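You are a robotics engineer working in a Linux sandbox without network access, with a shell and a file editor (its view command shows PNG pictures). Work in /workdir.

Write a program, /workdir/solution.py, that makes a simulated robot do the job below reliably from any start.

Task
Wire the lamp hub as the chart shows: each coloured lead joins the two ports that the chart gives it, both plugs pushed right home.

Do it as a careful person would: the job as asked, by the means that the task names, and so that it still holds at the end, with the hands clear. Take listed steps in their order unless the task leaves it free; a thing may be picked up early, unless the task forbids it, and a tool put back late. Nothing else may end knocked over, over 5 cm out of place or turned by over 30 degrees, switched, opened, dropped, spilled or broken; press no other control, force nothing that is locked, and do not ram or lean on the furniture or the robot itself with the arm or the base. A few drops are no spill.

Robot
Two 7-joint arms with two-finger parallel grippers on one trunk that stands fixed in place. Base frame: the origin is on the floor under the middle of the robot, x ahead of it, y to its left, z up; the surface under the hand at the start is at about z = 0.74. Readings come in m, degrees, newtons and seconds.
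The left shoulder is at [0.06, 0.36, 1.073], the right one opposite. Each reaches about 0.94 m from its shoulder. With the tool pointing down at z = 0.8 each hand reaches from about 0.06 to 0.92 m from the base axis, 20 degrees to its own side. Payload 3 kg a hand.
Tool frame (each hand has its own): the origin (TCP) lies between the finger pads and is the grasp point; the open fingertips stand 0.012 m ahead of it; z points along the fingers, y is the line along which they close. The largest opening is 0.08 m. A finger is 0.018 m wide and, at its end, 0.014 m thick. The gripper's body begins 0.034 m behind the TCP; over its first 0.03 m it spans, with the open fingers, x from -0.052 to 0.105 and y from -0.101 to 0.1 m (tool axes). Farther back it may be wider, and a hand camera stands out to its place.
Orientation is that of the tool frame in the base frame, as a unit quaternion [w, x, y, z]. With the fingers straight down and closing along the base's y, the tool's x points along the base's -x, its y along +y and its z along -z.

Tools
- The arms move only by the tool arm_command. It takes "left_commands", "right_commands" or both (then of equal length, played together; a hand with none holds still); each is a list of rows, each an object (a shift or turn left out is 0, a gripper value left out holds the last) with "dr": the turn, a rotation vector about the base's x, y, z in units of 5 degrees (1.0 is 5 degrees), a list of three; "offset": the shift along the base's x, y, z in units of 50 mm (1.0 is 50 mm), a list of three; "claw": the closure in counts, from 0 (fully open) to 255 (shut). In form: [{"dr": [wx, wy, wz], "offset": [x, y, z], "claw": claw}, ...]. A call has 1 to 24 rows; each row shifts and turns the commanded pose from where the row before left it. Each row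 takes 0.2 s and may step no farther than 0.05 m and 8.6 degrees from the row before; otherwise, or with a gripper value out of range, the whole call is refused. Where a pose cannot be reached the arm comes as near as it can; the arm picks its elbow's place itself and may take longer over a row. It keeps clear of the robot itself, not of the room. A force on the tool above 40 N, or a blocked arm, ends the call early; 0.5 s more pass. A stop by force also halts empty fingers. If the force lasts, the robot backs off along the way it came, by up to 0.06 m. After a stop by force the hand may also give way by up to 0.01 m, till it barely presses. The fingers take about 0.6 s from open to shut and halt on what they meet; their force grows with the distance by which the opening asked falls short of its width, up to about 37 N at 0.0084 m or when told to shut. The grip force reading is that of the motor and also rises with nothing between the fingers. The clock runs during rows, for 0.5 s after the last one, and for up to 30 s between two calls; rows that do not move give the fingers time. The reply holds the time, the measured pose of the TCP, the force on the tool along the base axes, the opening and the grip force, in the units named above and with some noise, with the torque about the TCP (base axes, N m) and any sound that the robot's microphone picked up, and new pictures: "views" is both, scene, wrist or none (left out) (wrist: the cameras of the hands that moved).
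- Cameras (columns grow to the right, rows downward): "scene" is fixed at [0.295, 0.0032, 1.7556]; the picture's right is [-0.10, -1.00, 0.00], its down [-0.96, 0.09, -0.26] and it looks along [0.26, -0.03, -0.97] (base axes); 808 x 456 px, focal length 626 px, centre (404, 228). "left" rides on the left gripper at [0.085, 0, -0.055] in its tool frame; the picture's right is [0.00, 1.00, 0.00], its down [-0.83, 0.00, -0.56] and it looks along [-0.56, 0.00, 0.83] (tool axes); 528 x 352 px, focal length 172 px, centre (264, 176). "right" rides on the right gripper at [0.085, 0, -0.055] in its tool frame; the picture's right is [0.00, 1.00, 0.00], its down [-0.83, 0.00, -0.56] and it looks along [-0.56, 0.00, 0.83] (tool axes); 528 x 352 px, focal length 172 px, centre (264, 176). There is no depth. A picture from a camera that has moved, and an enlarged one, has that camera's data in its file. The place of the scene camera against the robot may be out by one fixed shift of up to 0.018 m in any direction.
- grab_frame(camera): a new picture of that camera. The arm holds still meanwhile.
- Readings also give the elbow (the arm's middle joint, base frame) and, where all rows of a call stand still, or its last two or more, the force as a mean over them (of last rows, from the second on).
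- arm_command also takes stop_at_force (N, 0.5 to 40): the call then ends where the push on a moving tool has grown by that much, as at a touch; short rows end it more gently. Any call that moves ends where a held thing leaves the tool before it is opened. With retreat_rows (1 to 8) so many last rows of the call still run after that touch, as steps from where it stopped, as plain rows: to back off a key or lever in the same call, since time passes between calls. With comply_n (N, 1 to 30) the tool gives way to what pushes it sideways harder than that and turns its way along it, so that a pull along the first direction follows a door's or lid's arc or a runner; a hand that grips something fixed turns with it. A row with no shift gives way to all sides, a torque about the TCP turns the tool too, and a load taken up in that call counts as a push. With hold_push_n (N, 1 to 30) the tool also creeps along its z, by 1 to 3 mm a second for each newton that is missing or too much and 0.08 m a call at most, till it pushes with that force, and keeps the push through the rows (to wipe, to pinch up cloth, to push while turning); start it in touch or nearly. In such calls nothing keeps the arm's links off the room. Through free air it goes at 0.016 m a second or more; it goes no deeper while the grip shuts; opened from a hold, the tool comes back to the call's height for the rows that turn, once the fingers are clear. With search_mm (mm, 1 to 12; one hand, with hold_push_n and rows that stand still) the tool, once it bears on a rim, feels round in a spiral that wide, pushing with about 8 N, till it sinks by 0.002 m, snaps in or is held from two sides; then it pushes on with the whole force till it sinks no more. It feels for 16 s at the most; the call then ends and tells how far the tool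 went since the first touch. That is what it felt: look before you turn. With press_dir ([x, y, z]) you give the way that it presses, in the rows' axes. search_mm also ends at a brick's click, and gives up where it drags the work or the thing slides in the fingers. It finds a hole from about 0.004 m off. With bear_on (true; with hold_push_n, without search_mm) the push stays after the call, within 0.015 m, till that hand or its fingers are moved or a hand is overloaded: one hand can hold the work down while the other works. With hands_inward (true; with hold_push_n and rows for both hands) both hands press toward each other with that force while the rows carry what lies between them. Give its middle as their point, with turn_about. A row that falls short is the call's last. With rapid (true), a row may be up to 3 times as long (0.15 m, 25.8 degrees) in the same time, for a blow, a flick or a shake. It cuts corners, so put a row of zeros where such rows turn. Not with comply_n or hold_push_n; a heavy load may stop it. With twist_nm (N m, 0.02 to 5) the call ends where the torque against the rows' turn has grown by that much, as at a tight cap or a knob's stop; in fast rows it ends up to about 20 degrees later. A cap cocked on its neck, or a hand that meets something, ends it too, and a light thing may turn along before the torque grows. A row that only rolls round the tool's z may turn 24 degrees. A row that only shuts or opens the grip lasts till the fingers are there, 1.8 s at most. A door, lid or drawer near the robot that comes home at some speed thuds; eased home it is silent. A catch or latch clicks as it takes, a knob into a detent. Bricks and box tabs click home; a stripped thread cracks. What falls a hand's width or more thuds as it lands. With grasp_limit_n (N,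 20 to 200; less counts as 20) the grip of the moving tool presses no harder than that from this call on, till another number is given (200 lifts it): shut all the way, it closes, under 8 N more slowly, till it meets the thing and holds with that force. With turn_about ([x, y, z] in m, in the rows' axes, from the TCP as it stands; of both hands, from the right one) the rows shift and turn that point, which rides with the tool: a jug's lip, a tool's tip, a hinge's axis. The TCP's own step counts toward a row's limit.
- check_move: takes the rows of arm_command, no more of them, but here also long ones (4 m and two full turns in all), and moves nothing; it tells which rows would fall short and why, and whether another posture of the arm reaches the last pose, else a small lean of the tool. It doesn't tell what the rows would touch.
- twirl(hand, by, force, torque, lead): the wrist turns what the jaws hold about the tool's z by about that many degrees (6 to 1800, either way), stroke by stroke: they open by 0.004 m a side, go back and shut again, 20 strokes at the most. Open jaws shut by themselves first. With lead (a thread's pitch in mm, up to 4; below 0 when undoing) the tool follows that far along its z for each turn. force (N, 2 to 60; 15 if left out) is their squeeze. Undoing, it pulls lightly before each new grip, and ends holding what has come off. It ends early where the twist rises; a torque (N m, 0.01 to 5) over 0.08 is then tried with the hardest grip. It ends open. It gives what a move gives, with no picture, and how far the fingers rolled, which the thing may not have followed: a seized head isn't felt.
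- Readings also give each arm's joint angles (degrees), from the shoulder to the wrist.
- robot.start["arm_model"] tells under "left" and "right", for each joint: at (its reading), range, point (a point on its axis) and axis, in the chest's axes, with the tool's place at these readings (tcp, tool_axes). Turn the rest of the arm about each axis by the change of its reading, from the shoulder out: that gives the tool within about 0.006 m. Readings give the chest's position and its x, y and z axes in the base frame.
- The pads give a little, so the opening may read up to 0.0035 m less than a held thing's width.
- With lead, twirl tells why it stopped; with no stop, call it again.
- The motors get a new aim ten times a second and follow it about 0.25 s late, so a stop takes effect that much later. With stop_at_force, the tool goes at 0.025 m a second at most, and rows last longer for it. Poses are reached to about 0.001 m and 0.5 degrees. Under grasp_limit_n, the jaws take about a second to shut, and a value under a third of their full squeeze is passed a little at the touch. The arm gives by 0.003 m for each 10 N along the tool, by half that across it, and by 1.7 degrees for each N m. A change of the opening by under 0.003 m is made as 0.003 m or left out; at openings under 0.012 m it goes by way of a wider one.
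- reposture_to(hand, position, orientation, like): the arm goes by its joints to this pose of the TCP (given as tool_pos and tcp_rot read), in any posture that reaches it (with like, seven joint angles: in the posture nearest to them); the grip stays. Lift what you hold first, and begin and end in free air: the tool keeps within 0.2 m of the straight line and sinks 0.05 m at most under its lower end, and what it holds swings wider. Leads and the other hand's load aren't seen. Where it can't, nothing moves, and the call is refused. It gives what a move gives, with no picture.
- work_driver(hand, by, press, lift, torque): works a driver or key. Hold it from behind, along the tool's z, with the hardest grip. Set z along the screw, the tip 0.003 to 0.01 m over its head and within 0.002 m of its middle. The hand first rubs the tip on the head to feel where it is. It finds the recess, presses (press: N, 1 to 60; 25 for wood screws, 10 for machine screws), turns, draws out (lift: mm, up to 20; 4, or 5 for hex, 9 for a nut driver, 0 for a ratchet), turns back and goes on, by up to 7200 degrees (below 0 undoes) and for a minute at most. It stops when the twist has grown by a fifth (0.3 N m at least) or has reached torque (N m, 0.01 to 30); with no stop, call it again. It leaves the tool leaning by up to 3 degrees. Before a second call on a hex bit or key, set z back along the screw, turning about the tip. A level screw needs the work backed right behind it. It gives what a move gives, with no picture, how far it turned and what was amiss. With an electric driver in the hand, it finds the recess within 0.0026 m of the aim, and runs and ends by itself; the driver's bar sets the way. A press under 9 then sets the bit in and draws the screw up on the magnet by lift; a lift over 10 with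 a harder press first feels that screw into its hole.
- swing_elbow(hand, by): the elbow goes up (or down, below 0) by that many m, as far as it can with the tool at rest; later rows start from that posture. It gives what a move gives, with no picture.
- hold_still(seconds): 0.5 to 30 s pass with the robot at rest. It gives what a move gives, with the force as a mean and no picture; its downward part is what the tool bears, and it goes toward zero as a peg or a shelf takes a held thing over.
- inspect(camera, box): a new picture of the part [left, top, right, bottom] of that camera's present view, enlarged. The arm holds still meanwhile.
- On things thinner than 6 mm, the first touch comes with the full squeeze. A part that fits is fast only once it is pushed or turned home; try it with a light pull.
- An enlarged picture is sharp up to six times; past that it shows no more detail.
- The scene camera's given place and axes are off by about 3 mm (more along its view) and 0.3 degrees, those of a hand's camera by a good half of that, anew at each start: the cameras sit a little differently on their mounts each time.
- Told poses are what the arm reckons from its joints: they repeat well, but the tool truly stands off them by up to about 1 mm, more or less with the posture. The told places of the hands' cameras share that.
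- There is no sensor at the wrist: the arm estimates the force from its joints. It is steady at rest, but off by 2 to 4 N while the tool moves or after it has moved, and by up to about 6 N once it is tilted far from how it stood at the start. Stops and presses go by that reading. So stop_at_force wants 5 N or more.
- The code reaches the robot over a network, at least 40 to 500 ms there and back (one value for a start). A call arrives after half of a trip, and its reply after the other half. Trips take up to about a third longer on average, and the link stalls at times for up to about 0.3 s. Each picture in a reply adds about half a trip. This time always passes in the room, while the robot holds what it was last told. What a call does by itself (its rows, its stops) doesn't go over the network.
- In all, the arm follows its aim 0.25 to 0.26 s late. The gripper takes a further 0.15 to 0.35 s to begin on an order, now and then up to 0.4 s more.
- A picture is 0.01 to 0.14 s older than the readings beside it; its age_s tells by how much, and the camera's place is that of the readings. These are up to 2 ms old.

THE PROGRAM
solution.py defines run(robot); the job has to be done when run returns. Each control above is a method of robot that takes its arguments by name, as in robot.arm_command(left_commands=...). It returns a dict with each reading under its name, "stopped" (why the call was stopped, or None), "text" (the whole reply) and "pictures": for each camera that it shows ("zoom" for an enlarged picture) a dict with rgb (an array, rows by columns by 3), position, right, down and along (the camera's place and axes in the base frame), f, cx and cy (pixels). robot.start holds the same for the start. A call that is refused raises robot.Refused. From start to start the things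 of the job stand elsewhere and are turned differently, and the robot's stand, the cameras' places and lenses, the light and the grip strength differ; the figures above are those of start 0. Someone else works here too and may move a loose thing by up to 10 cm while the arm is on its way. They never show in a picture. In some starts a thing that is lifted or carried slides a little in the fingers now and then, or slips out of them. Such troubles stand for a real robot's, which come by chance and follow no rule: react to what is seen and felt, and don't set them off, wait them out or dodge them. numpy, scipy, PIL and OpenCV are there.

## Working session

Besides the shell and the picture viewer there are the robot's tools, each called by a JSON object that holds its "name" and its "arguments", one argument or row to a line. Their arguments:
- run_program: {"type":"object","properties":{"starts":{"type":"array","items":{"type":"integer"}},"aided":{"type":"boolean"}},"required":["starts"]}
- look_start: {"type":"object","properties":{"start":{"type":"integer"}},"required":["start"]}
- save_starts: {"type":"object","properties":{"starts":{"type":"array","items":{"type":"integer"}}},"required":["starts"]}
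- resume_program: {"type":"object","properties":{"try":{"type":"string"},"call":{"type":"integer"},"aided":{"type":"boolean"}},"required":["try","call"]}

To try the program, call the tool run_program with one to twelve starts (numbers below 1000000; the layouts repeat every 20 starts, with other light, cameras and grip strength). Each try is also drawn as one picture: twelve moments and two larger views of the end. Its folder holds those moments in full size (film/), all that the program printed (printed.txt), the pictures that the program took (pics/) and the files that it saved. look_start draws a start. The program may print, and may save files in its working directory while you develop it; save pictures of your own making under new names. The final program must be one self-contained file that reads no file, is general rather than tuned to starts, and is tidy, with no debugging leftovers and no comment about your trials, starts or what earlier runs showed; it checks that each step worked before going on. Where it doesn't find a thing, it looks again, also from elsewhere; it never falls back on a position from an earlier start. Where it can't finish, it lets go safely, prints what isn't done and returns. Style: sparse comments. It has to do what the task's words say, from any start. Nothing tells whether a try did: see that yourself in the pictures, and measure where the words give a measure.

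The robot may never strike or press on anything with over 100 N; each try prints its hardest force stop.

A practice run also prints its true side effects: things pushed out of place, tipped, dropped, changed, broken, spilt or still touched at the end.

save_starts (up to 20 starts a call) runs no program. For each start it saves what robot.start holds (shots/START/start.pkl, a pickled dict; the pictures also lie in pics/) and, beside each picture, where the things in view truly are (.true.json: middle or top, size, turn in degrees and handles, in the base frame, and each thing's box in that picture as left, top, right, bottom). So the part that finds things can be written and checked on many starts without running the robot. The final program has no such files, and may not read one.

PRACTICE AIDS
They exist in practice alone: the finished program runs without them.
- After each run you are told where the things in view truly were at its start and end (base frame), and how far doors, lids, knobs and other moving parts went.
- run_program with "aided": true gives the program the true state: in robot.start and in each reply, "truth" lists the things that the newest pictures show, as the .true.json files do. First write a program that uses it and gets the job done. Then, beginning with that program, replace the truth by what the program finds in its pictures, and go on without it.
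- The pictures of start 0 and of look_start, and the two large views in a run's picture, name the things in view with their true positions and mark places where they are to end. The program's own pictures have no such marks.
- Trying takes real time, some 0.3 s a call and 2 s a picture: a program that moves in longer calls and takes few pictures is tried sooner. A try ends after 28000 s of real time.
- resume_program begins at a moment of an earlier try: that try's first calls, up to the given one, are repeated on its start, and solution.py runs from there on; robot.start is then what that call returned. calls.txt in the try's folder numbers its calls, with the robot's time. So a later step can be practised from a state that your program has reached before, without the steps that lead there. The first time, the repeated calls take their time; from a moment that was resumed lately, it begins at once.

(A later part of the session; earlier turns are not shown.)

```bash
cd /workdir; mkdir -p dev; cat > dev/base.py <<'EOF'
import numpy as np, cv2, pickle, time
from scipy.spatial.transform import Rotation as Rot

DOWN = Rot.from_quat([0, 1, 0, 0])

def rot_of(q):
    return Rot.from_quat([q[1], q[2], q[3], q[0]])

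def tool_rot(yaw=0.0, pitch=0.0, roll=0.0):
    # pitch>0: fingers point forward (+x)
    return Rot.from_euler('z', yaw, degrees=True) * Rot.from_euler('x', roll, degrees=True) * Rot.from_euler('y', -pitch, degrees=True) * DOWN

class Rig:
    def __init__(s, robot):
        s.r = robot; s.last = robot.start; s.n = 0
    def pos(s, h): return np.array(s.last[h + '_tool_pos'], float)
    def rot(s, h): return rot_of(s.last[h + '_tcp_rot'])
    def rows(s, p0, r0, p1, r1, step=0.045, turn=8.0):
        d = np.array(p1) - p0
        w = (r1 * r0.inv()).as_rotvec(degrees=True)
        n = max(1, int(np.ceil(max(np.linalg.norm(d) / step, np.linalg.norm(w) / turn))))
        return [{'offset': (d / n / 0.05).tolist(), 'dr': (w / n / 5).tolist()} for _ in range(n)]
    def send(s, h, rows, **kw):
        for i in range(0, len(rows), 24):
            s.last = s.r.arm_command(**{h + '_commands': rows[i:i + 24]}, **kw)
            if s.last['stopped']:
                print('stopped', s.last['stopped']); break
        return s.last
    def move(s, h, p, r=None, claw=None, step=0.045, **kw):
        r = s.rot(h) if r is None else r
        rows = s.rows(s.pos(h), s.rot(h), p, r, step)
        if claw is not None: rows[0]['claw'] = claw
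        s.send(h, rows, **kw)
        print('move', h, np.round(p, 4), '->', s.pos(h), 'rot err %.2f' % np.degrees((s.rot(h) * r.inv()).magnitude()), s.last[h + '_contact_force'], s.last[h + '_width'], 't', s.last['time'])
    def grab(s, cam, name=None):
        p = s.r.grab_frame(camera=cam)['pictures'][cam]
        if name: pickle.dump(p, open(name + '.pkl', 'wb'))
        return p
    def zoom(s, cam, box, name=None):
        rep = s.r.inspect(camera=cam, box=[int(v) for v in box])
        p = rep['pictures']['zoom']
        if name: pickle.dump(p, open(name + '.pkl', 'wb'))
        return p
EOF
cat > dev/e1.py <<'EOF'
def run(robot):
    g = Rig(robot)
    print([k for k in robot.start.keys()])
    for t in robot.start.get('truth', []): print(t)
    t0=time.time()
    g.move('right', [0.45, -0.45, 1.0], tool_rot())
    g.move('left', [0.55, 0.10, 0.90], tool_rot())
    print(g.last['text'])
    p = g.grab('left', 'a')
    z = g.zoom('left', [176, 117, 352, 235], 'b')
    print({k: (v if k != 'rgb' else v.shape) for k, v in z.items()})
    g.move('left', [0.58, 0.10, 0.80], tool_rot(0, 30))
    p = g.grab('left', 'c')
    z = g.zoom('left', [220, 147, 308, 205], 'd')
    print({k: (v if k != 'rgb' else v.shape) for k, v in z.items()})
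    z = g.zoom('left', [0, 0, 528, 352], 'e')
    print({k: (v if k != 'rgb' else v.shape) for k, v in z.items()})
    z = g.zoom('left', [100, 140, 428, 210], 'f')
    print({k: (v if k != 'rgb' else v.shape) for k, v in z.items()})
    rep = robot.grab_frame(camera='left')
    print(rep['text'])
    for t in rep.get('truth', []): print(t)
    print(time.time()-t0)
EOF
cat dev/base.py dev/e1.py > solution.py
```

```text
(no output)
```

{"name": "run_program", "arguments": {
  "starts": [0],
  "aided": true
}}

```text
start 0: the program ran to its end; ended at 6 s after 10 calls; force stops 0; side effects: none; picture: runs/003_start0/film.png
truly, at the start (base frame, m): yellow lead middle [0.444, -0.178, 0.752]; yellow jack plug middle [0.57, -0.152, 0.755], turned -89.0 degrees; yellow jack plug middle [0.571, -0.2, 0.755], turned -89.0 degrees; blue lead middle [0.438, 0.262, 0.752]; blue jack plug middle [0.563, 0.288, 0.755], turned -89.0 degrees; blue jack plug middle [0.564, 0.24, 0.755], turned -89.0 degrees; purple lead middle [0.448, -0.398, 0.752]; purple jack plug middle [0.574, -0.372, 0.755], turned -89.0 degrees; purple jack plug middle [0.574, -0.42, 0.755], turned -89.0 degrees; green lead middle [0.441, 0.042, 0.752]; green jack plug middle [0.567, 0.068, 0.755], turned -89.0 degrees; green jack plug middle [0.568, 0.02, 0.755], turned -89.0 degrees; orange lead middle [0.439, 0.152, 0.752]; orange jack plug middle [0.565, 0.178, 0.755], turned -89.0 degrees; orange jack plug middle [0.566, 0.13, 0.755], turned -89.0 degrees; white lead middle [0.446, -0.288, 0.752]
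truly, at the end (base frame, m): yellow lead middle [0.444, -0.178, 0.752]; yellow jack plug middle [0.57, -0.152, 0.755], turned -89.0 degrees; yellow jack plug middle [0.571, -0.2, 0.755], turned -89.0 degrees; blue jack plug middle [0.563, 0.288, 0.755], turned -89.0 degrees; blue jack plug middle [0.564, 0.24, 0.755], turned -89.0 degrees; purple lead middle [0.448, -0.398, 0.752]; purple jack plug middle [0.574, -0.372, 0.755], turned -89.0 degrees; purple jack plug middle [0.574, -0.42, 0.755], turned -89.0 degrees; green lead middle [0.441, 0.042, 0.752]; green jack plug middle [0.567, 0.068, 0.755], turned -89.0 degrees; green jack plug middle [0.568, 0.02, 0.755], turned -89.0 degrees; orange lead middle [0.439, 0.152, 0.752]; orange jack plug middle [0.565, 0.178, 0.755], turned -89.0 degrees; orange jack plug middle [0.566, 0.13, 0.755], turned -89.0 degrees; white lead middle [0.446, -0.288, 0.752]; white jack plug middle [0.572, -0.262, 0.755], turned -89.0 degrees
 'corners': [[0.365, -0.152, 0.752], [0.368, -0.204, 0.752], [0.547, -0.2, 0.755], [0.547, -0.152, 0.755]], 'top_z': 0.755}
{'name': 'yellow jack plug', 'centre': [0.57, -0.152, 0.755], 'size': [0.011, 0.011, 0.051], 'yaw': -89.0, 'tilt': 90, 'foot_top_z': [0.75, 0.761]}
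{'name': 'yellow jack plug', 'centre': [0.571, -0.2, 0.755], 'size': [0.011, 0.011, 0.051], 'yaw': -89.0, 'tilt': 90, 'foot_top_z': [0.75, 0.761]}
{'name': 'blue lead', 'centre': [0.438, 0.262, 0.752], 'corners': [[0.355, 0.284, 0.752], [0.364, 0.232, 0.752], [0.541, 0.24, 0.755], [0.54, 0.288, 0.755]], 'top_z': 0.755}
{'name': 'blue jack plug', 'centre': [0.563, 0.288, 0.755], 'size': [0.011, 0.011, 0.051], 'yaw': -89.0, 'tilt': 90, 'foot_top_z': [0.75, 0.761]}
{'name': 'blue jack plug', 'centre': [0.564, 0.24, 0.755], 'size': [0.011, 0.011, 0.051], 'yaw': -89.0, 'tilt': 90, 'foot_top_z': [0.75, 0.761]}
{'name': 'purple lead', 'centre': [0.448, -0.398, 0.752], 'corners': [[0.368, -0.372, 0.752], [0.371, -0.423, 0.752], [0.551, -0.42, 0.755], [0.55, -0.372, 0.755]], 'top_z': 0.755}
{'name': 'purple jack plug', 'centre': [0.574, -0.372, 0.755], 'size': [0.011, 0.011, 0.051], 'yaw': -89.0, 'tilt': 90, 'foot_top_z': [0.75, 0.761]}
{'name': 'purple jack plug', 'centre': [0.574, -0.42, 0.755], 'size': [0.011, 0.011, 0.051], 'yaw': -89.0, 'tilt': 90, 'foot_top_z': [0.75, 0.761]}
{'name': 'green lead', 'centre': [0.441, 0.042, 0.752], 'corners': [[0.365, 0.064, 0.752], [0.364, 0.016, 0.752], [0.544, 0.02, 0.755], [0.543, 0.068, 0.755]], 'top_z': 0.755}
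{'name': 'green jack plug', 'centre': [0.567, 0.068, 0.755], 'size': [0.011, 0.011, 0.051], 'yaw': -89.0, 'tilt': 90, 'foot_top_z': [0.75, 0.761]}
{'name': 'green jack plug', 'centre': [0.568, 0.02, 0.755], 'size': [0.011, 0.011, 0.051], 'yaw': -89.0, 'tilt': 90, 'foot_top_z': [0.75, 0.761]}
{'name': 'orange lead', 'centre': [0.439, 0.152, 0.752], 'corners': [[0.36, 0.178, 0.752], [0.363, 0.126, 0.752], [0.542, 0.13, 0.755], [0.542, 0.178, 0.755]], 'top_z': 0.755}
{'name': 'orange jack plug', 'centre': [0.565, 0.178, 0.755], 'size': [0.011, 0.011, 0.051], 'yaw': -89.0, 'tilt': 90, 'foot_top_z': [0.75, 0.761]}
{'name': 'orange jack plug', 'centre': [0.566, 0.13, 0.755], 'size': [0.011, 0.011, 0.051], 'yaw': -89.0, 'tilt': 90, 'foot_top_z': [0.75, 0.761]}
{'name': 'white lead', 'centre': [0.446, -0.288, 0.752], 'corners': [[0.37, -0.266, 0.752], [0.369, -0.314, 0.752], [0.549, -0.31, 0.755], [0.548, -0.262, 0.755]], 'top_z': 0.755}
5.511538505554199
```

```bash
cd /workdir; ls -R runs/003_start0; grep -v "^{'name" runs/003_start0/printed.txt; cat runs/003_start0/calls.txt | cut -c1-200
```

```text
runs/003_start0:
a.pkl
b.pkl
c.pkl
calls.txt
d.pkl
e.pkl
f.pkl
film
film.png
pics
printed.txt
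solution.py

runs/003_start0/film:
00_0s.png
01_0s.png
02_0s.png
03_5s.png
04_5s.png
05_5s.png
06_5s.png
07_5s.png
08_5s.png
09_6s.png
10_6s.png
11_6s.png

runs/003_start0/pics:
000_left.json
000_left.png
000_right.json
000_right.png
000_scene.json
000_scene.png
003_left.json
003_left.png
004_zoom.json
004_zoom.png
006_left.json
006_left.png
008_zoom.json
008_zoom.png
009_zoom.json
009_zoom.png
010_zoom.json
010_zoom.png
011_left.json
011_left.png
['stopped', 'text', 'time', 'left_tool_pos', 'left_tcp_rot', 'left_contact_force', 'left_ft_torque', 'left_width', 'left_finger_force', 'left_joint angles', 'left_elbow', 'right_tool_pos', 'right_tcp_rot', 'right_contact_force', 'right_ft_torque', 'right_width', 'right_finger_force', 'right_joint angles', 'right_elbow', 'chest position', 'chest axes', 'truth', 'pictures', 'arm_model']
move right [ 0.45 -0.45  1.  ] -> [ 0.4488 -0.4506  1.0001] rot err 0.20 [1.0, 2.0, -0.5] 0.0799 t 1.2
move left [0.55 0.1  0.9 ] -> [0.5498 0.1    0.9004] rot err 0.20 [0.5, 0.3, 1.5] 0.0799 t 3.0
time: 3.0
left_tool_pos: [0.5498, 0.1, 0.9004]
left_tcp_rot: [0.001, -0.001, 1.0, 0.001]
left_contact_force: [0.5, 0.3, 1.5]
left_ft_torque: [0.12, 0.12, -0.18]
left_width: 0.0799
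left_finger_force: 0.0
left_joint angles: [18.6, 15.5, 9.4, 126.1, -4.1, 38.6, 30.9]
left_elbow: [0.2098, 0.2949, 1.3559]
right_tool_pos: [0.4494, -0.4499, 0.9998]
right_tcp_rot: [0.0, -0.001, 1.0, 0.0]
right_contact_force: [1.2, 1.8, -0.7]
right_ft_torque: [-0.14, 0.17, 0.01]
right_width: 0.0799
right_finger_force: 0.1
right_joint angles: [-6.3, -20.3, -6.8, 151.4, -3.2, 48.8, -10.6]
right_elbow: [0.0269, -0.3659, 1.3979]
left joints allow a turn about the tool's z of: [270.0, -90.0]
chest position: [-0.0002, 0.0, 1.0732]
chest axes: [[1.0, 0.0, 0.0002], [0.0, 1.0, -0.0001], [-0.0002, 0.0001, 1.0]]
{'position': array([0.4654, 0.1007, 0.9549]), 'right': array([-4.e-04,  1.e+00, -1.e-04]), 'down': array([8.274e-01, 4.000e-04, 5.617e-01]), 'along': array([ 5.617e-01,  2.000e-04, -8.274e-01]), 'f': 511.8, 'cx': 264.0, 'cy': 176.0, 'age_s': 0.091, 'rgb': (352, 528, 3)}
move left [0.58 0.1  0.8 ] -> [0.5812 0.1006 0.8007] rot err 0.42 [-0.3, 0.3, 0.5] 0.0799 t 4.9
{'position': array([0.4793, 0.1008, 0.8051]), 'right': array([ 0.0054,  1.    , -0.0033]), 'down': array([4.372e-01, 5.000e-04, 8.994e-01]), 'along': array([ 0.8993, -0.0064, -0.4372]), 'f': 1029.5, 'cx': 264.0, 'cy': 176.0, 'age_s': 0.097, 'rgb': (352, 528, 3)}
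{'position': array([0.4793, 0.1009, 0.805 ]), 'right': array([ 0.0052,  1.    , -0.003 ]), 'down': array([4.371e-01, 4.000e-04, 8.994e-01]), 'along': array([ 0.8994, -0.006 , -0.4371]), 'f': 171.6, 'cx': 264.0, 'cy': 176.0, 'age_s': 0.097, 'rgb': (352, 528, 3)}
{'position': array([0.4791, 0.1009, 0.8048]), 'right': array([ 0.0052,  1.    , -0.0027]), 'down': array([4.371e-01, 1.000e-04, 8.994e-01]), 'along': array([ 0.8994, -0.0058, -0.4371]), 'f': 276.2, 'cx': 264.0, 'cy': 177.6, 'age_s': 0.098, 'rgb': (352, 528, 3)}
taken
5.511538505554199
1 1.2 s arm_command
2 3.0 s arm_command
3 3.2 s grab_frame
4 3.4 s inspect
5 4.9 s arm_command
6 5.1 s grab_frame
7 5.2 s inspect
8 5.4 s inspect
9 5.6 s inspect
10 5.8 s grab_frame
```

```bash
cd /workdir; cat > dev/mont.py <<'EOF'
import sys
from PIL import Image
out=sys.argv[1]; cols=int(sys.argv[2]); fs=sys.argv[3:]
ims=[Image.open(f).convert('RGB') for f in fs]
w=max(i.width for i in ims); h=max(i.height for i in ims)
rows=(len(ims)+cols-1)//cols
M=Image.new('RGB',(w*cols,h*rows))
for k,i in enumerate(ims): M.paste(i,((k%cols)*w,(k//cols)*h))
M.save(out)
EOF
cd runs/003_start0/pics; python3 /workdir/dev/mont.py /workdir/v/a.png 3 003_left.png 004_zoom.png 006_left.png 008_zoom.png 009_zoom.png 010_zoom.png; cat 010_zoom.json
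```

```text
{"position": [0.4791, 0.1009, 0.8048], "right": [0.0052, 1.0, -0.0027], "down": [0.4371, 0.0001, 0.8994], "along": [0.8994, -0.0058, -0.4371], "f": 276.2, "cx": 264.0, "cy": 177.6, "age_s": 0.098}
```

View /workdir/v/a.png

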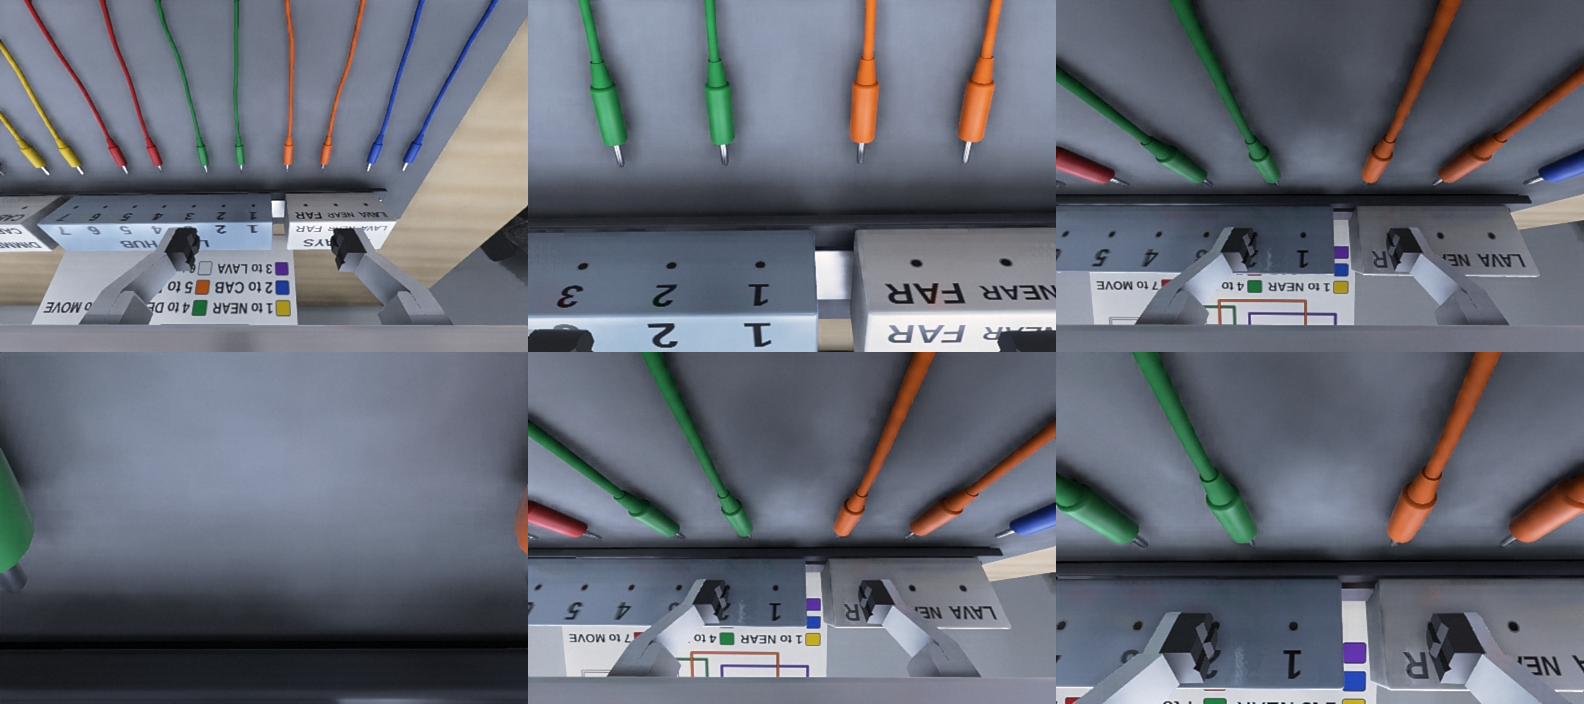

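```bash
cd /workdir; cat > dev/geo.py <<'EOF'
import numpy as np, json, pickle
from PIL import Image
def load(p):
    c=json.load(open(p.replace('.png','.json')))
    c={k:(np.array(v) if isinstance(v,list) else v) for k,v in c.items()}
    c['rgb']=np.array(Image.open(p).convert('RGB'))
    return c
def ray(c,u,v):
    d=c['along']+c['right']*(u-c['cx'])/c['f']+c['down']*(v-c['cy'])/c['f']
    return d/np.linalg.norm(d)
def tri(obs):
    A=np.zeros((3,3));b=np.zeros(3)
    for c,u,v in obs:
        d=ray(c,u,v);M=np.eye(3)-np.outer(d,d);A+=M;b+=M@c['position']
    return np.linalg.solve(A,b)
def onplane(c,u,v,ax,val):
    d=ray(c,u,v);return c['position']+d*(val-c['position'][ax])/d[ax]
def proj(c,P):
    d=np.asarray(P)-c['position'];z=d@c['along']
    return np.stack([c['cx']+c['f']*(d@c['right'])/z,c['cy']+c['f']*(d@c['down'])/z],-1)
EOF
cd dev; python3 -c "
from geo import *
a=load('../runs/003_start0/pics/004_zoom.png');b=load('../runs/003_start0/pics/010_zoom.png');c=load('../runs/003_start0/pics/003_left.png')
p1=tri([(a,232,265),(b,237,274)]);print(p1)
print(tri([(a,478,262),(b,458,274)]))
X=p1[0]
for u,v in [(143,266),(54,266),(389,262),(478,262),(232,315),(232,230),(288,260),(326,260)]: print(u,v,onplane(a,u,v,0,X))
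for u,v in [(335,80),(336,141),(333,163),(341,58)]: print(u,v,onplane(a,u,v,2,0.7555))
print(onplane(a,232,213,2,0.75),onplane(a,232,218,2,0.756))
for u,v in [(232,247),(232,222)]: print(u,v,onplane(c,u,v,2,0.815))
"

```

```text
[0.62728576 0.08636372 0.78747676]
[0.62501225 0.19659979 0.7875702 ]
143 266 [0.62728576 0.04664976 0.7881371 ]
54 266 [0.62728576 0.00685752 0.78815748]
389 262 [0.62728576 0.15719397 0.78552674]
478 262 [0.62728576 0.19738331 0.78550591]
232 315 [0.62728576 0.08789309 0.81598622]
232 230 [0.62728576 0.08516497 0.76330597]
288 260 [0.62728576 0.11164565 0.78425587]
326 260 [0.62728576 0.12887983 0.78424688]
335 80 [0.55228646 0.13038233 0.7555    ]
336 141 [0.58171565 0.13313838 0.7555    ]
333 163 [0.59347888 0.13268435 0.7555    ]
341 58 [0.54268188 0.13207264 0.7555    ]
[0.62726574 0.0844766  0.75      ] [0.62568727 0.08484205 0.756     ]
232 247 [0.67818055 0.05678934 0.815     ]
232 222 [0.6275353  0.06206799 0.815     ]
```

```bash
cd /workdir; cat > dev/e2.py <<'EOF'
def show(g,h,tag=''):
    l=g.last
    print(tag,'t',l['time'],l[h+'_tool_pos'],l[h+'_tcp_rot'],'F',l[h+'_contact_force'],'T',l[h+'_ft_torque'],'w',l[h+'_width'],l[h+'_finger_force'],l['stopped'])
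    for line in l['text'].split('\n'):
        if not line.startswith(('left_','right_','time','chest','left joints','right joints')): print('   >',line)
    for t in l.get('truth',[]):
        if t['name']=='orange jack plug': print('   ',t)
def run(robot):
    g = Rig(robot); h='left'
    R=tool_rot(0.9)
    g.move('right', [0.45, -0.45, 1.0], tool_rot())
    g.move(h, [0.562, 0.178, 0.82], R, claw=175)
    g.move(h, [0.562, 0.178, 0.79], R); show(g,h)
    g.zoom(h,[176,147,352,265])
    g.move(h, [0.562, 0.178, 0.755], R, stop_at_force=6); show(g,h,'touch')
    g.send(h,[{},{},{}]); show(g,h,'still')
    g.move(h, [0.562, 0.178, 0.7635], R)
    g.zoom(h,[204,186,324,266])
    g.send(h,[{'claw':255}]); show(g,h,'grip')
    g.zoom(h,[204,186,324,266])
    g.move(h, [0.562, 0.178, 0.80], R); show(g,h,'lift')
    g.zoom(h,[204,186,324,266])
    g.grab('scene'); show(g,h)
    g.move(h, [0.6255-0.0285-0.006, 0.157, 0.7875+0.008], R); show(g,h,'pre')
    g.move(h, [0.6255-0.0285-0.004, 0.157, 0.7875+0.008], R); show(g,h,'pre')
    g.zoom(h,[220,200,308,259])
    g.move(h, [0.6255-0.0145+0.006, 0.157, 0.7875+0.008], R, stop_at_force=8); show(g,h,'in')
    g.send(h,[{},{},{}]); show(g,h,'still')
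    g.zoom(h,[220,200,308,259])
    g.move(h, [0.6255-0.0145+0.006, 0.157, 0.7875+0.008], R, stop_at_force=25); show(g,h,'in')
    g.send(h,[{},{},{}]); show(g,h,'still')
    g.zoom(h,[220,200,308,259])
    g.send(h,[{'claw':180}]); show(g,h,'open')
    g.move(h, g.pos(h)+[0,0,0.05], R)
    g.zoom(h,[176,147,352,265])
    g.last=robot.grab_frame(camera='scene'); show(g,h)
EOF
cat dev/base.py dev/e2.py > solution.py
```

```text
(no output)
```

{"name": "run_program", "arguments": {
  "starts": [0],
  "aided": true
}}

```text
start 0: the program crashed; ended at 23 s after 26 calls; force stops 0; side effects: none; picture: runs/004_start0/film.png
truly, at the start (base frame, m): yellow lead middle [0.444, -0.178, 0.752]; yellow jack plug middle [0.57, -0.152, 0.755], turned -89.0 degrees; yellow jack plug middle [0.571, -0.2, 0.755], turned -89.0 degrees; blue lead middle [0.438, 0.262, 0.752]; blue jack plug middle [0.563, 0.288, 0.755], turned -89.0 degrees; blue jack plug middle [0.564, 0.24, 0.755], turned -89.0 degrees; purple lead middle [0.448, -0.398, 0.752]; purple jack plug middle [0.574, -0.372, 0.755], turned -89.0 degrees; purple jack plug middle [0.574, -0.42, 0.755], turned -89.0 degrees; green lead middle [0.441, 0.042, 0.752]; green jack plug middle [0.567, 0.068, 0.755], turned -89.0 degrees; green jack plug middle [0.568, 0.02, 0.755], turned -89.0 degrees; orange lead middle [0.439, 0.152, 0.752]; orange jack plug middle [0.565, 0.178, 0.755], turned -89.0 degrees; orange jack plug middle [0.566, 0.13, 0.755], turned -89.0 degrees; white lead middle [0.446, -0.288, 0.752]
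truly, at the end (base frame, m): yellow lead middle [0.444, -0.178, 0.752]; yellow jack plug middle [0.57, -0.152, 0.755], turned -89.0 degrees; yellow jack plug middle [0.571, -0.2, 0.755], turned -89.0 degrees; blue lead middle [0.438, 0.262, 0.752]; blue jack plug middle [0.564, 0.288, 0.755], turned -89.0 degrees; blue jack plug middle [0.564, 0.24, 0.755], turned -89.0 degrees; purple lead middle [0.448, -0.398, 0.752]; purple jack plug middle [0.574, -0.372, 0.755], turned -89.0 degrees; purple jack plug middle [0.574, -0.42, 0.755], turned -89.0 degrees; green lead middle [0.441, 0.042, 0.752]; green jack plug middle [0.567, 0.068, 0.755], turned -89.0 degrees; green jack plug middle [0.568, 0.02, 0.755], turned -89.0 degrees; orange lead middle [0.468, 0.149, 0.76]; orange jack plug middle [0.614, 0.155, 0.786], turned -89.0 degrees; orange jack plug middle [0.567, 0.129, 0.756], turned -83.0 degrees; white lead middle [0.446, -0.288, 0.752]
, -0.06] w 0.0096 37.0 None
    {'name': 'orange jack plug', 'centre': [0.6, 0.157, 0.787], 'size': [0.011, 0.011, 0.051], 'yaw': -89.0, 'tilt': 90, 'foot_top_z': [0.782, 0.793]}
    {'name': 'orange jack plug', 'centre': [0.566, 0.13, 0.756], 'size': [0.011, 0.011, 0.051], 'yaw': -88.0, 'tilt': 90, 'foot_top_z': [0.75, 0.761]}
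move left [0.617  0.157  0.7955] -> [0.6113 0.1553 0.794 ] rot err 0.46 [-14.6, -3.0, -0.4] 0.0096 t 18.0
in t 18.0 [0.6113, 0.1553, 0.794] [-0.003, -0.006, 1.0, -0.002] F [-14.6, -3.0, -0.4] T [0.04, -0.15, -0.13] w 0.0096 36.9 None
   > heard: snap
    {'name': 'orange jack plug', 'centre': [0.614, 0.155, 0.786], 'size': [0.011, 0.011, 0.051], 'yaw': -89.0, 'tilt': 90, 'foot_top_z': [0.78, 0.792]}
    {'name': 'orange jack plug', 'centre': [0.567, 0.129, 0.756], 'size': [0.011, 0.011, 0.051], 'yaw': -83.0, 'tilt': 90, 'foot_top_z': [0.75, 0.761]}
still t 19.3 [0.6114, 0.1554, 0.794] [-0.002, -0.006, 1.0, -0.002] F [-14.8, -2.8, 0.1] T [0.04, -0.19, -0.12] w 0.0096 37.5 None
    {'name': 'orange jack plug', 'centre': [0.614, 0.155, 0.786], 'size': [0.011, 0.011, 0.051], 'yaw': -89.0, 'tilt': 90, 'foot_top_z': [0.78, 0.792]}
    {'name': 'orange jack plug', 'centre': [0.567, 0.129, 0.756], 'size': [0.011, 0.011, 0.051], 'yaw': -83.0, 'tilt': 90, 'foot_top_z': [0.75, 0.761]}
open t 21.1 [0.6114, 0.1554, 0.794] [-0.002, -0.007, 1.0, -0.002] F [-2.7, 0.1, 0.2] T [0.05, -0.25, -0.09] w 0.0235 0.0 None
    {'name': 'orange jack plug', 'centre': [0.614, 0.155, 0.786], 'size': [0.011, 0.011, 0.051], 'yaw': -89.0, 'tilt': 90, 'foot_top_z': [0.78, 0.792]}
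    {'name': 'orange jack plug', 'centre': [0.567, 0.129, 0.756], 'size': [0.011, 0.011, 0.051], 'yaw': -83.0, 'tilt': 90, 'foot_top_z': [0.75, 0.761]}
move left [0.6114 0.1554 0.844 ] -> [0.6167 0.1573 0.8458] rot err 0.63 [-0.5, -1.0, -0.1] 0.0235 t 22.3
Traceback (most recent call last):
  File "solution.py", line 79, in run
    g.last=robot.grab_frame(camera='scene'); show(g,h)
                                             ~~~~^^^^^
  File "solution.py", line 46, in show
    print(tag,'t',l['time'],l[h+'_tool_pos'],l[h+'_tcp_rot'],'F',l[h+'_contact_force'],'T',l[h+'_ft_torque'],'w',l[h+'_width'],l[h+'_finger_force'],l['stopped'])
                  ~^^^^^^^^
KeyError: 'time'
```

```bash
cd /workdir; grep -v "'centre': \[0.566" runs/004_start0/printed.txt | cut -c1-190 | head -40; cd runs/004_start0/pics; python3 /workdir/dev/mont.py /workdir/v/a.png 3 *zoom.png
```

```text
move right [ 0.45 -0.45  1.  ] -> [ 0.4497 -0.4511  1.0002] rot err 0.20 [1.5, 1.9, -0.6] 0.0799 t 1.2
move left [0.562 0.178 0.82 ] -> [0.5619 0.178  0.8194] rot err 0.27 [-0.2, -0.4, 1.1] 0.0254 t 3.4
move left [0.562 0.178 0.79 ] -> [0.5622 0.1783 0.7905] rot err 0.29 [-1.2, 0.8, 0.4] 0.0254 t 4.2
 t 4.2 [0.5622, 0.1783, 0.7905] [0.001, -0.01, 1.0, 0.001] F [-1.2, 0.8, 0.4] T [-0.11, -0.19, -0.21] w 0.0254 0.1 None
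    {'name': 'orange jack plug', 'centre': [0.565, 0.178, 0.755], 'size': [0.011, 0.011, 0.051], 'yaw': -89.0, 'tilt': 90, 'foot_top_z': [0.75, 0.761]}
stopped stopped in row 1 (left hand): the force on the tool changed by as much as was asked; the commanded pose now lies on the row's line, as far along as the tool got
move left [0.562 0.178 0.755] -> [0.5617 0.1782 0.7623] rot err 0.12 [0.0, -0.5, 1.8] 0.0254 t 6.6
touch t 6.6 [0.5617, 0.1782, 0.7623] [0.0, -0.008, 1.0, -0.001] F [0.0, -0.5, 1.8] T [0.09, 0.11, -0.06] w 0.0254 0.3 stopped in row 1 (left hand): the force on the tool changed by as much a
   > stopped in row 1 (left hand): the force on the tool changed by as much as was asked; the commanded pose now lies on the row's line, as far along as the tool got
    {'name': 'orange jack plug', 'centre': [0.565, 0.178, 0.755], 'size': [0.011, 0.011, 0.051], 'yaw': -89.0, 'tilt': 90, 'foot_top_z': [0.75, 0.761]}
still t 7.9 [0.5617, 0.1782, 0.7623] [0.0, -0.008, 1.0, -0.002] F [-0.6, -0.3, 2.1] T [0.06, 0.1, -0.08] w 0.0254 0.1 None
    {'name': 'orange jack plug', 'centre': [0.565, 0.178, 0.755], 'size': [0.011, 0.011, 0.051], 'yaw': -89.0, 'tilt': 90, 'foot_top_z': [0.75, 0.761]}
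move left [0.562  0.178  0.7635] -> [0.5626 0.178  0.7632] rot err 0.23 [-0.7, -0.3, 1.2] 0.0254 t 8.7
grip t 10.5 [0.5625, 0.178, 0.7632] [0.0, -0.008, 1.0, -0.002] F [-0.7, -0.3, 1.2] T [0.09, -0.17, 0.1] w 0.0096 36.8 None
    {'name': 'orange jack plug', 'centre': [0.565, 0.178, 0.755], 'size': [0.011, 0.011, 0.051], 'yaw': -89.0, 'tilt': 90, 'foot_top_z': [0.75, 0.761]}
move left [0.562 0.178 0.8  ] -> [0.5617 0.1789 0.7992] rot err 0.36 [-1.0, 0.5, -0.5] 0.0096 t 11.7
lift t 11.7 [0.5617, 0.1789, 0.7992] [-0.001, -0.008, 1.0, 0.003] F [-1.0, 0.5, -0.5] T [0.08, -0.11, -0.02] w 0.0096 36.9 None
    {'name': 'orange jack plug', 'centre': [0.564, 0.179, 0.791], 'size': [0.011, 0.011, 0.051], 'yaw': -89.0, 'tilt': 90, 'foot_top_z': [0.786, 0.797]}
 t 11.7 [0.5617, 0.1789, 0.7992] [-0.001, -0.008, 1.0, 0.003] F [-1.0, 0.5, -0.5] T [0.08, -0.11, -0.02] w 0.0096 36.9 None
    {'name': 'orange jack plug', 'centre': [0.564, 0.179, 0.791], 'size': [0.011, 0.011, 0.051], 'yaw': -89.0, 'tilt': 90, 'foot_top_z': [0.786, 0.797]}
move left [0.591  0.157  0.7955] -> [0.5905 0.1559 0.7963] rot err 0.36 [-0.6, 1.5, 0.4] 0.0096 t 12.9
pre t 12.9 [0.5905, 0.1559, 0.7963] [-0.003, -0.008, 1.0, -0.001] F [-0.6, 1.5, 0.4] T [-0.13, 0.0, -0.05] w 0.0096 37.0 None
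    {'name': 'orange jack plug', 'centre': [0.593, 0.156, 0.788], 'size': [0.011, 0.011, 0.051], 'yaw': -89.0, 'tilt': 90, 'foot_top_z': [0.783, 0.794]}
move left [0.593  0.157  0.7955] -> [0.5934 0.1567 0.7958] rot err 0.42 [-0.7, 1.2, 0.6] 0.0096 t 13.7
pre t 13.7 [0.5934, 0.1567, 0.7958] [0.003, -0.007, 1.0, 0.002] F [-0.7, 1.2, 0.6] T [-0.13, -0.03, -0.06] w 0.0096 37.2 None
    {'name': 'orange jack plug', 'centre': [0.596, 0.157, 0.788], 'size': [0.011, 0.011, 0.051], 'yaw': -89.0, 'tilt': 90, 'foot_top_z': [0.782, 0.794]}
stopped stopped in row 1 (left hand): the force on the tool changed by as much as was asked; the commanded pose now lies on the row's line, as far along as the tool got
move left [0.617  0.157  0.7955] -> [0.5971 0.1572 0.7954] rot err 0.40 [-2.0, 0.1, 0.2] 0.0096 t 15.1
in t 15.1 [0.5971, 0.1572, 0.7954] [0.0, -0.006, 1.0, 0.003] F [-2.0, 0.1, 0.2] T [-0.09, -0.26, -0.07] w 0.0096 37.0 stopped in row 1 (left hand): the force on the tool changed by as much a
   > stopped in row 1 (left hand): the force on the tool changed by as much as was asked; the commanded pose now lies on the row's line, as far along as the tool got
    {'name': 'orange jack plug', 'centre': [0.6, 0.157, 0.787], 'size': [0.011, 0.011, 0.051], 'yaw': -89.0, 'tilt': 90, 'foot_top_z': [0.782, 0.793]}
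still t 16.4 [0.5971, 0.1573, 0.7954] [0.0, -0.007, 1.0, 0.002] F [-1.5, 0.2, 0.2] T [-0.13, -0.26, -0.06] w 0.0096 37.0 None
    {'name': 'orange jack plug', 'centre': [0.6, 0.157, 0.787], 'size': [0.011, 0.011, 0.051], 'yaw': -89.0, 'tilt': 90, 'foot_top_z': [0.782, 0.793]}
move left [0.617  0.157  0.7955] -> [0.6113 0.1553 0.794 ] rot err 0.46 [-14.6, -3.0, -0.4] 0.0096 t 18.0
in t 18.0 [0.6113, 0.1553, 0.794] [-0.003, -0.006, 1.0, -0.002] F [-14.6, -3.0, -0.4] T [0.04, -0.15, -0.13] w 0.0096 36.9 None
   > heard: snap
    {'name': 'orange jack plug', 'centre': [0.614, 0.155, 0.786], 'size': [0.011, 0.011, 0.051], 'yaw': -89.0, 'tilt': 90, 'foot_top_z': [0.78, 0.792]}
    {'name': 'orange jack plug', 'centre': [0.567, 0.129, 0.756], 'size': [0.011, 0.011, 0.051], 'yaw': -83.0, 'tilt': 90, 'foot_top_z': [0.75, 0.761]}
still t 19.3 [0.6114, 0.1554, 0.794] [-0.002, -0.006, 1.0, -0.002] F [-14.8, -2.8, 0.1] T [0.04, -0.19, -0.12] w 0.0096 37.5 None
    {'name': 'orange jack plug', 'centre': [0.614, 0.155, 0.786], 'size': [0.011, 0.011, 0.051], 'yaw': -89.0, 'tilt': 90, 'foot_top_z': [0.78, 0.792]}
```

View /workdir/v/a.png

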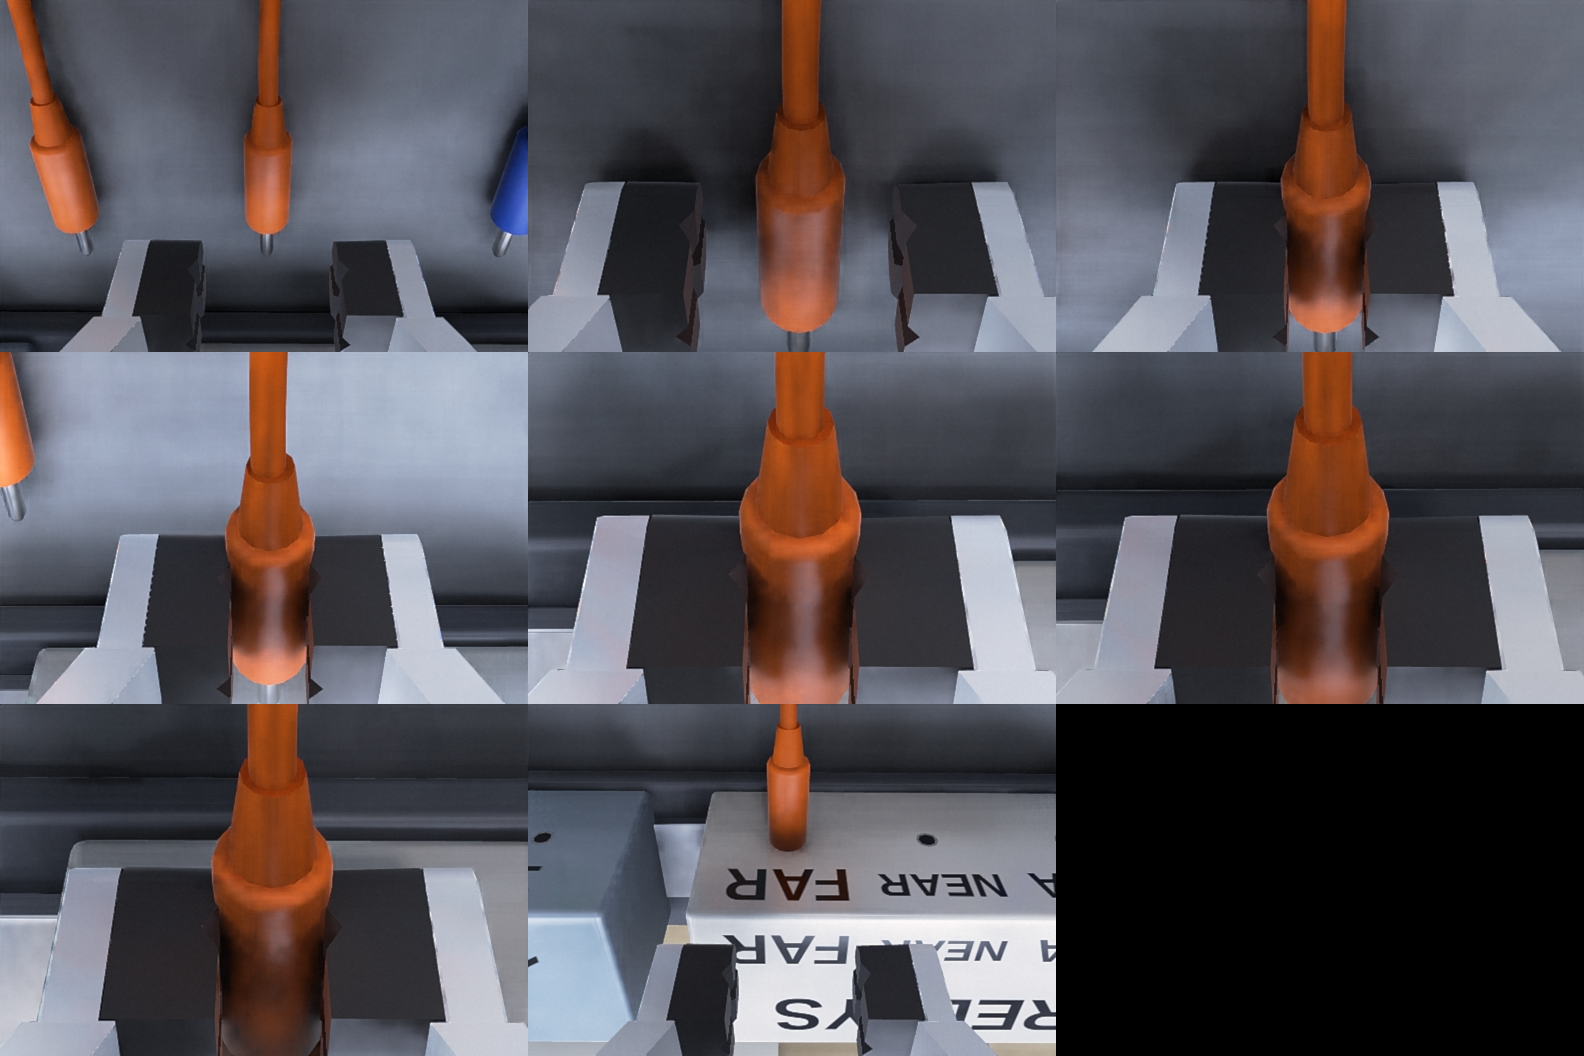

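```bash
cd /workdir
cat > dev/base.py <<'EOF'
import numpy as np, cv2, pickle, time
from scipy.spatial.transform import Rotation as Rot

DOWN = Rot.from_quat([0, 1, 0, 0])

def rot_of(q):
    return Rot.from_quat([q[1], q[2], q[3], q[0]])

def tool_rot(yaw=0.0, pitch=0.0, roll=0.0):
    return Rot.from_euler('z', yaw, degrees=True) * Rot.from_euler('x', roll, degrees=True) * Rot.from_euler('y', -pitch, degrees=True) * DOWN

def project(c, P):
    d = np.asarray(P) - c['position']; z = d @ c['along']
    return np.stack([c['cx'] + c['f'] * (d @ c['right']) / z, c['cy'] + c['f'] * (d @ c['down']) / z], -1)

class Rig:
    def __init__(s, robot):
        s.r = robot; s.last = robot.start; s.n = 0; s.log = []
        s.cp = {h: s.pos(h) for h in ('left', 'right')}
        s.cr = {h: s.rot(h) for h in ('left', 'right')}
    def pos(s, h): return np.array(s.last[h + '_tool_pos'], float)
    def rot(s, h): return rot_of(s.last[h + '_tcp_rot'])
    def rows(s, p0, r0, p1, r1, step=0.045, turn=8.0):
        d = np.array(p1) - p0
        w = (r1 * r0.inv()).as_rotvec(degrees=True)
        n = max(1, int(np.ceil(max(np.linalg.norm(d) / step, np.linalg.norm(w) / turn))))
        return [{'offset': (d / n / 0.05).tolist(), 'dr': (w / n / 5).tolist()} for _ in range(n)]
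    def send(s, h, rows, **kw):
        for i in range(0, len(rows), 24):
            s.last = s.r.arm_command(**{h + '_commands': rows[i:i + 24]}, **kw)
            for line in s.last['text'].split('\n'):
                if not line.startswith(('left_','right_','time','chest','left joints','right joints')): print('   >',line[:200])
            if s.last['stopped']:
                s.cp[h], s.cr[h] = s.pos(h), s.rot(h)
                return False
        return True
    def path(s, h, way, claw=None, step=0.045, **kw):
        p0, r0 = s.cp[h], s.cr[h]; rows = []
        for p, r in way:
            r = r0 if r is None else r
            rows += s.rows(p0, r0, p, r, step); p0, r0 = np.array(p, float), r
        if claw is not None: rows[0]['claw'] = claw
        if s.send(h, rows, **kw): s.cp[h], s.cr[h] = p0, r0
        print(h, np.round(p0, 4), 'err', np.round((s.pos(h) - p0) * 1000, 1), '%.2f' % np.degrees((s.rot(h) * r0.inv()).magnitude()), s.last[h + '_contact_force'], s.last[h + '_width'], 't', s.last['time'])
    def move(s, h, p, r=None, **kw): s.path(h, [(p, r)], **kw)
    def keep(s, rep, p, tag):
        s.n += 1
        pickle.dump({'pic': p, 'truth': rep.get('truth'), 'tag': tag, 'read': {k: v for k, v in s.last.items() if k not in ('pictures', 'truth')}}, open('p%03d_%s.pkl' % (s.n, tag), 'wb'))
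        s.truth = rep.get('truth')
        return p
    def grab(s, cam, tag='g'):
        rep = s.r.grab_frame(camera=cam)
        return s.keep(rep, rep['pictures'][cam], tag)
    def zoom(s, cam, box, tag='z'):
        rep = s.r.inspect(camera=cam, box=[int(v) for v in box])
        return s.keep(rep, rep['pictures']['zoom'], tag)
EOF
cat > dev/e3.py <<'EOF'
YAW=0.9
N=np.array([np.cos(np.radians(YAW)),np.sin(np.radians(YAW)),0]); U=np.array([-N[1],N[0],0]); Z=np.array([0,0,1.])
O=np.array([0.6255,0.1552,0.786])-U*0.222
PU=dict(LAVA=302,NEAR=262,FAR=222,CAB=-160,DESK=-200,MOVE=-262,TEMP=-302,**{str(i+1):151-40*i for i in range(7)})
PARK={'left':[0.40,0.50,1.0],'right':[0.40,-0.50,1.0]}
def plugs(g,col):
    return [t for t in g.truth if t['name']==col+' jack plug']
def pick(g,h,col,near):
    other='left' if h=='right' else 'right'
    if np.linalg.norm(g.cp[other]-PARK[other])>0.01: g.path(other,[([*g.cp[other][:2],0.95],None),(PARK[other],tool_rot())])
    near=np.array(near)
    g.path(h,[([*g.cp[h][:2],max(0.9,g.cp[h][2])],None),([near[0]-0.03,near[1],0.92],tool_rot())],claw=180)
    g.zoom(h,[114,56,414,256],'look_'+col)
    ps=plugs(g,col); print(ps,[t for t in g.truth if t['name']==col+' lead'])
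    t=min(ps,key=lambda t:np.linalg.norm(np.array(t['centre'])[:2]-near[:2]) + (1 if t['centre'][2]>0.778 else 0))
    c=np.array(t['centre']); 
    ld=[t for t in g.truth if t['name']==col+' lead']
    yaw=t['yaw']+90
    if ld:
        e=min(np.array(ld[0]['corners']),key=lambda q:np.linalg.norm(q-c))
        y2=np.degrees(np.arctan2(*(c-e)[1::-1])); print('yaw',yaw,y2, np.linalg.norm(e-c))
        if abs(np.linalg.norm(e-c)-0.0235)<0.004 and abs((yaw-y2+180)%360-180)>10: yaw=y2
    yaw=(yaw+180)%360-180
    d=np.array([np.cos(np.radians(yaw)),np.sin(np.radians(yaw)),0])
    p=c-0.003*d
    g.path(h,[([p[0],p[1],0.92],tool_rot(yaw)),([p[0],p[1],0.805],None)])
    g.zoom(h,[176,117,352,235],'close_'+col)
    g.move(h,[p[0],p[1],c[2]+0.008],step=0.02)
    g.send(h,[{'claw':255}])
def insert(g,h,col,port,lift=0.12):
    P=O+U*PU[port]/1000+Z*0.008
    R=tool_rot(YAW)
    pre=P-N*(0.0285+0.006)
    a=g.cp[h]
    g.path(h,[(a+Z*lift-N*0.02,None),(pre-N*0.03+Z*(a[2]+lift-pre[2]),R),(pre-N*0.01+Z*0.01,None),(pre,None)],step=0.03)
    g.zoom(h,[198,188,330,276],'pre_'+col)
    print(plugs(g,col))
    g.move(h,P-N*(0.0145-0.006),stop_at_force=25)
    g.send(h,[{'claw':180}])
    g.path(h,[(g.pos(h)+Z*0.01,None),(g.pos(h)+Z*0.11-N*0.05,None)])
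    g.grab('scene','after_'+col)
def lay(g,h,col,u,d,yaw=0,lift=0.12):
    P=O+U*u/1000-N*d/1000; P[2]=0.7635
    a=g.cp[h]
    g.path(h,[(a+Z*lift-N*0.02,None),(P+Z*lift,tool_rot(yaw)),(P,None)],step=0.03)
    g.send(h,[{'claw':180}])
    g.move(h,g.cp[h]+Z*0.12)
    g.grab('scene','lay_'+col)
def at(u,d=60): return O+U*u/1000-N*d/1000
def run(robot):
    g = Rig(robot)
    pick(g,'right','yellow',at(-134)); insert(g,'right','yellow','1')
    pick(g,'left','yellow',at(-60)); insert(g,'left','yellow','NEAR')
    pick(g,'right','white',at(-244)); insert(g,'right','white','TEMP')
    pick(g,'right','white',at(-196)); insert(g,'right','white','6')
    pick(g,'right','red',at(-24)); insert(g,'right','red','7')
    pick(g,'right','red',at(24)); insert(g,'right','red','MOVE')
    pick(g,'right','green',at(86)); insert(g,'right','green','4')
    pick(g,'right','green',at(134)); insert(g,'right','green','DESK')
    pick(g,'left','orange',at(196)); insert(g,'left','orange','FAR')
    pick(g,'left','orange',at(244)); insert(g,'left','orange','5')
    pick(g,'left','blue',at(354)); insert(g,'left','blue','2')
    pick(g,'left','blue',at(306)); lay(g,'left','blue',0,230)
    pick(g,'right','blue',at(0,230)); insert(g,'right','blue','CAB')
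    pick(g,'right','purple',at(-354)); lay(g,'right','purple',-50,230)
    pick(g,'right','purple',at(-280)); insert(g,'right','purple','3')
    pick(g,'left','purple',at(-50,230)); insert(g,'left','purple','LAVA')
EOF
cat dev/base.py dev/e3.py > solution.py
```

```text
(no output)
```

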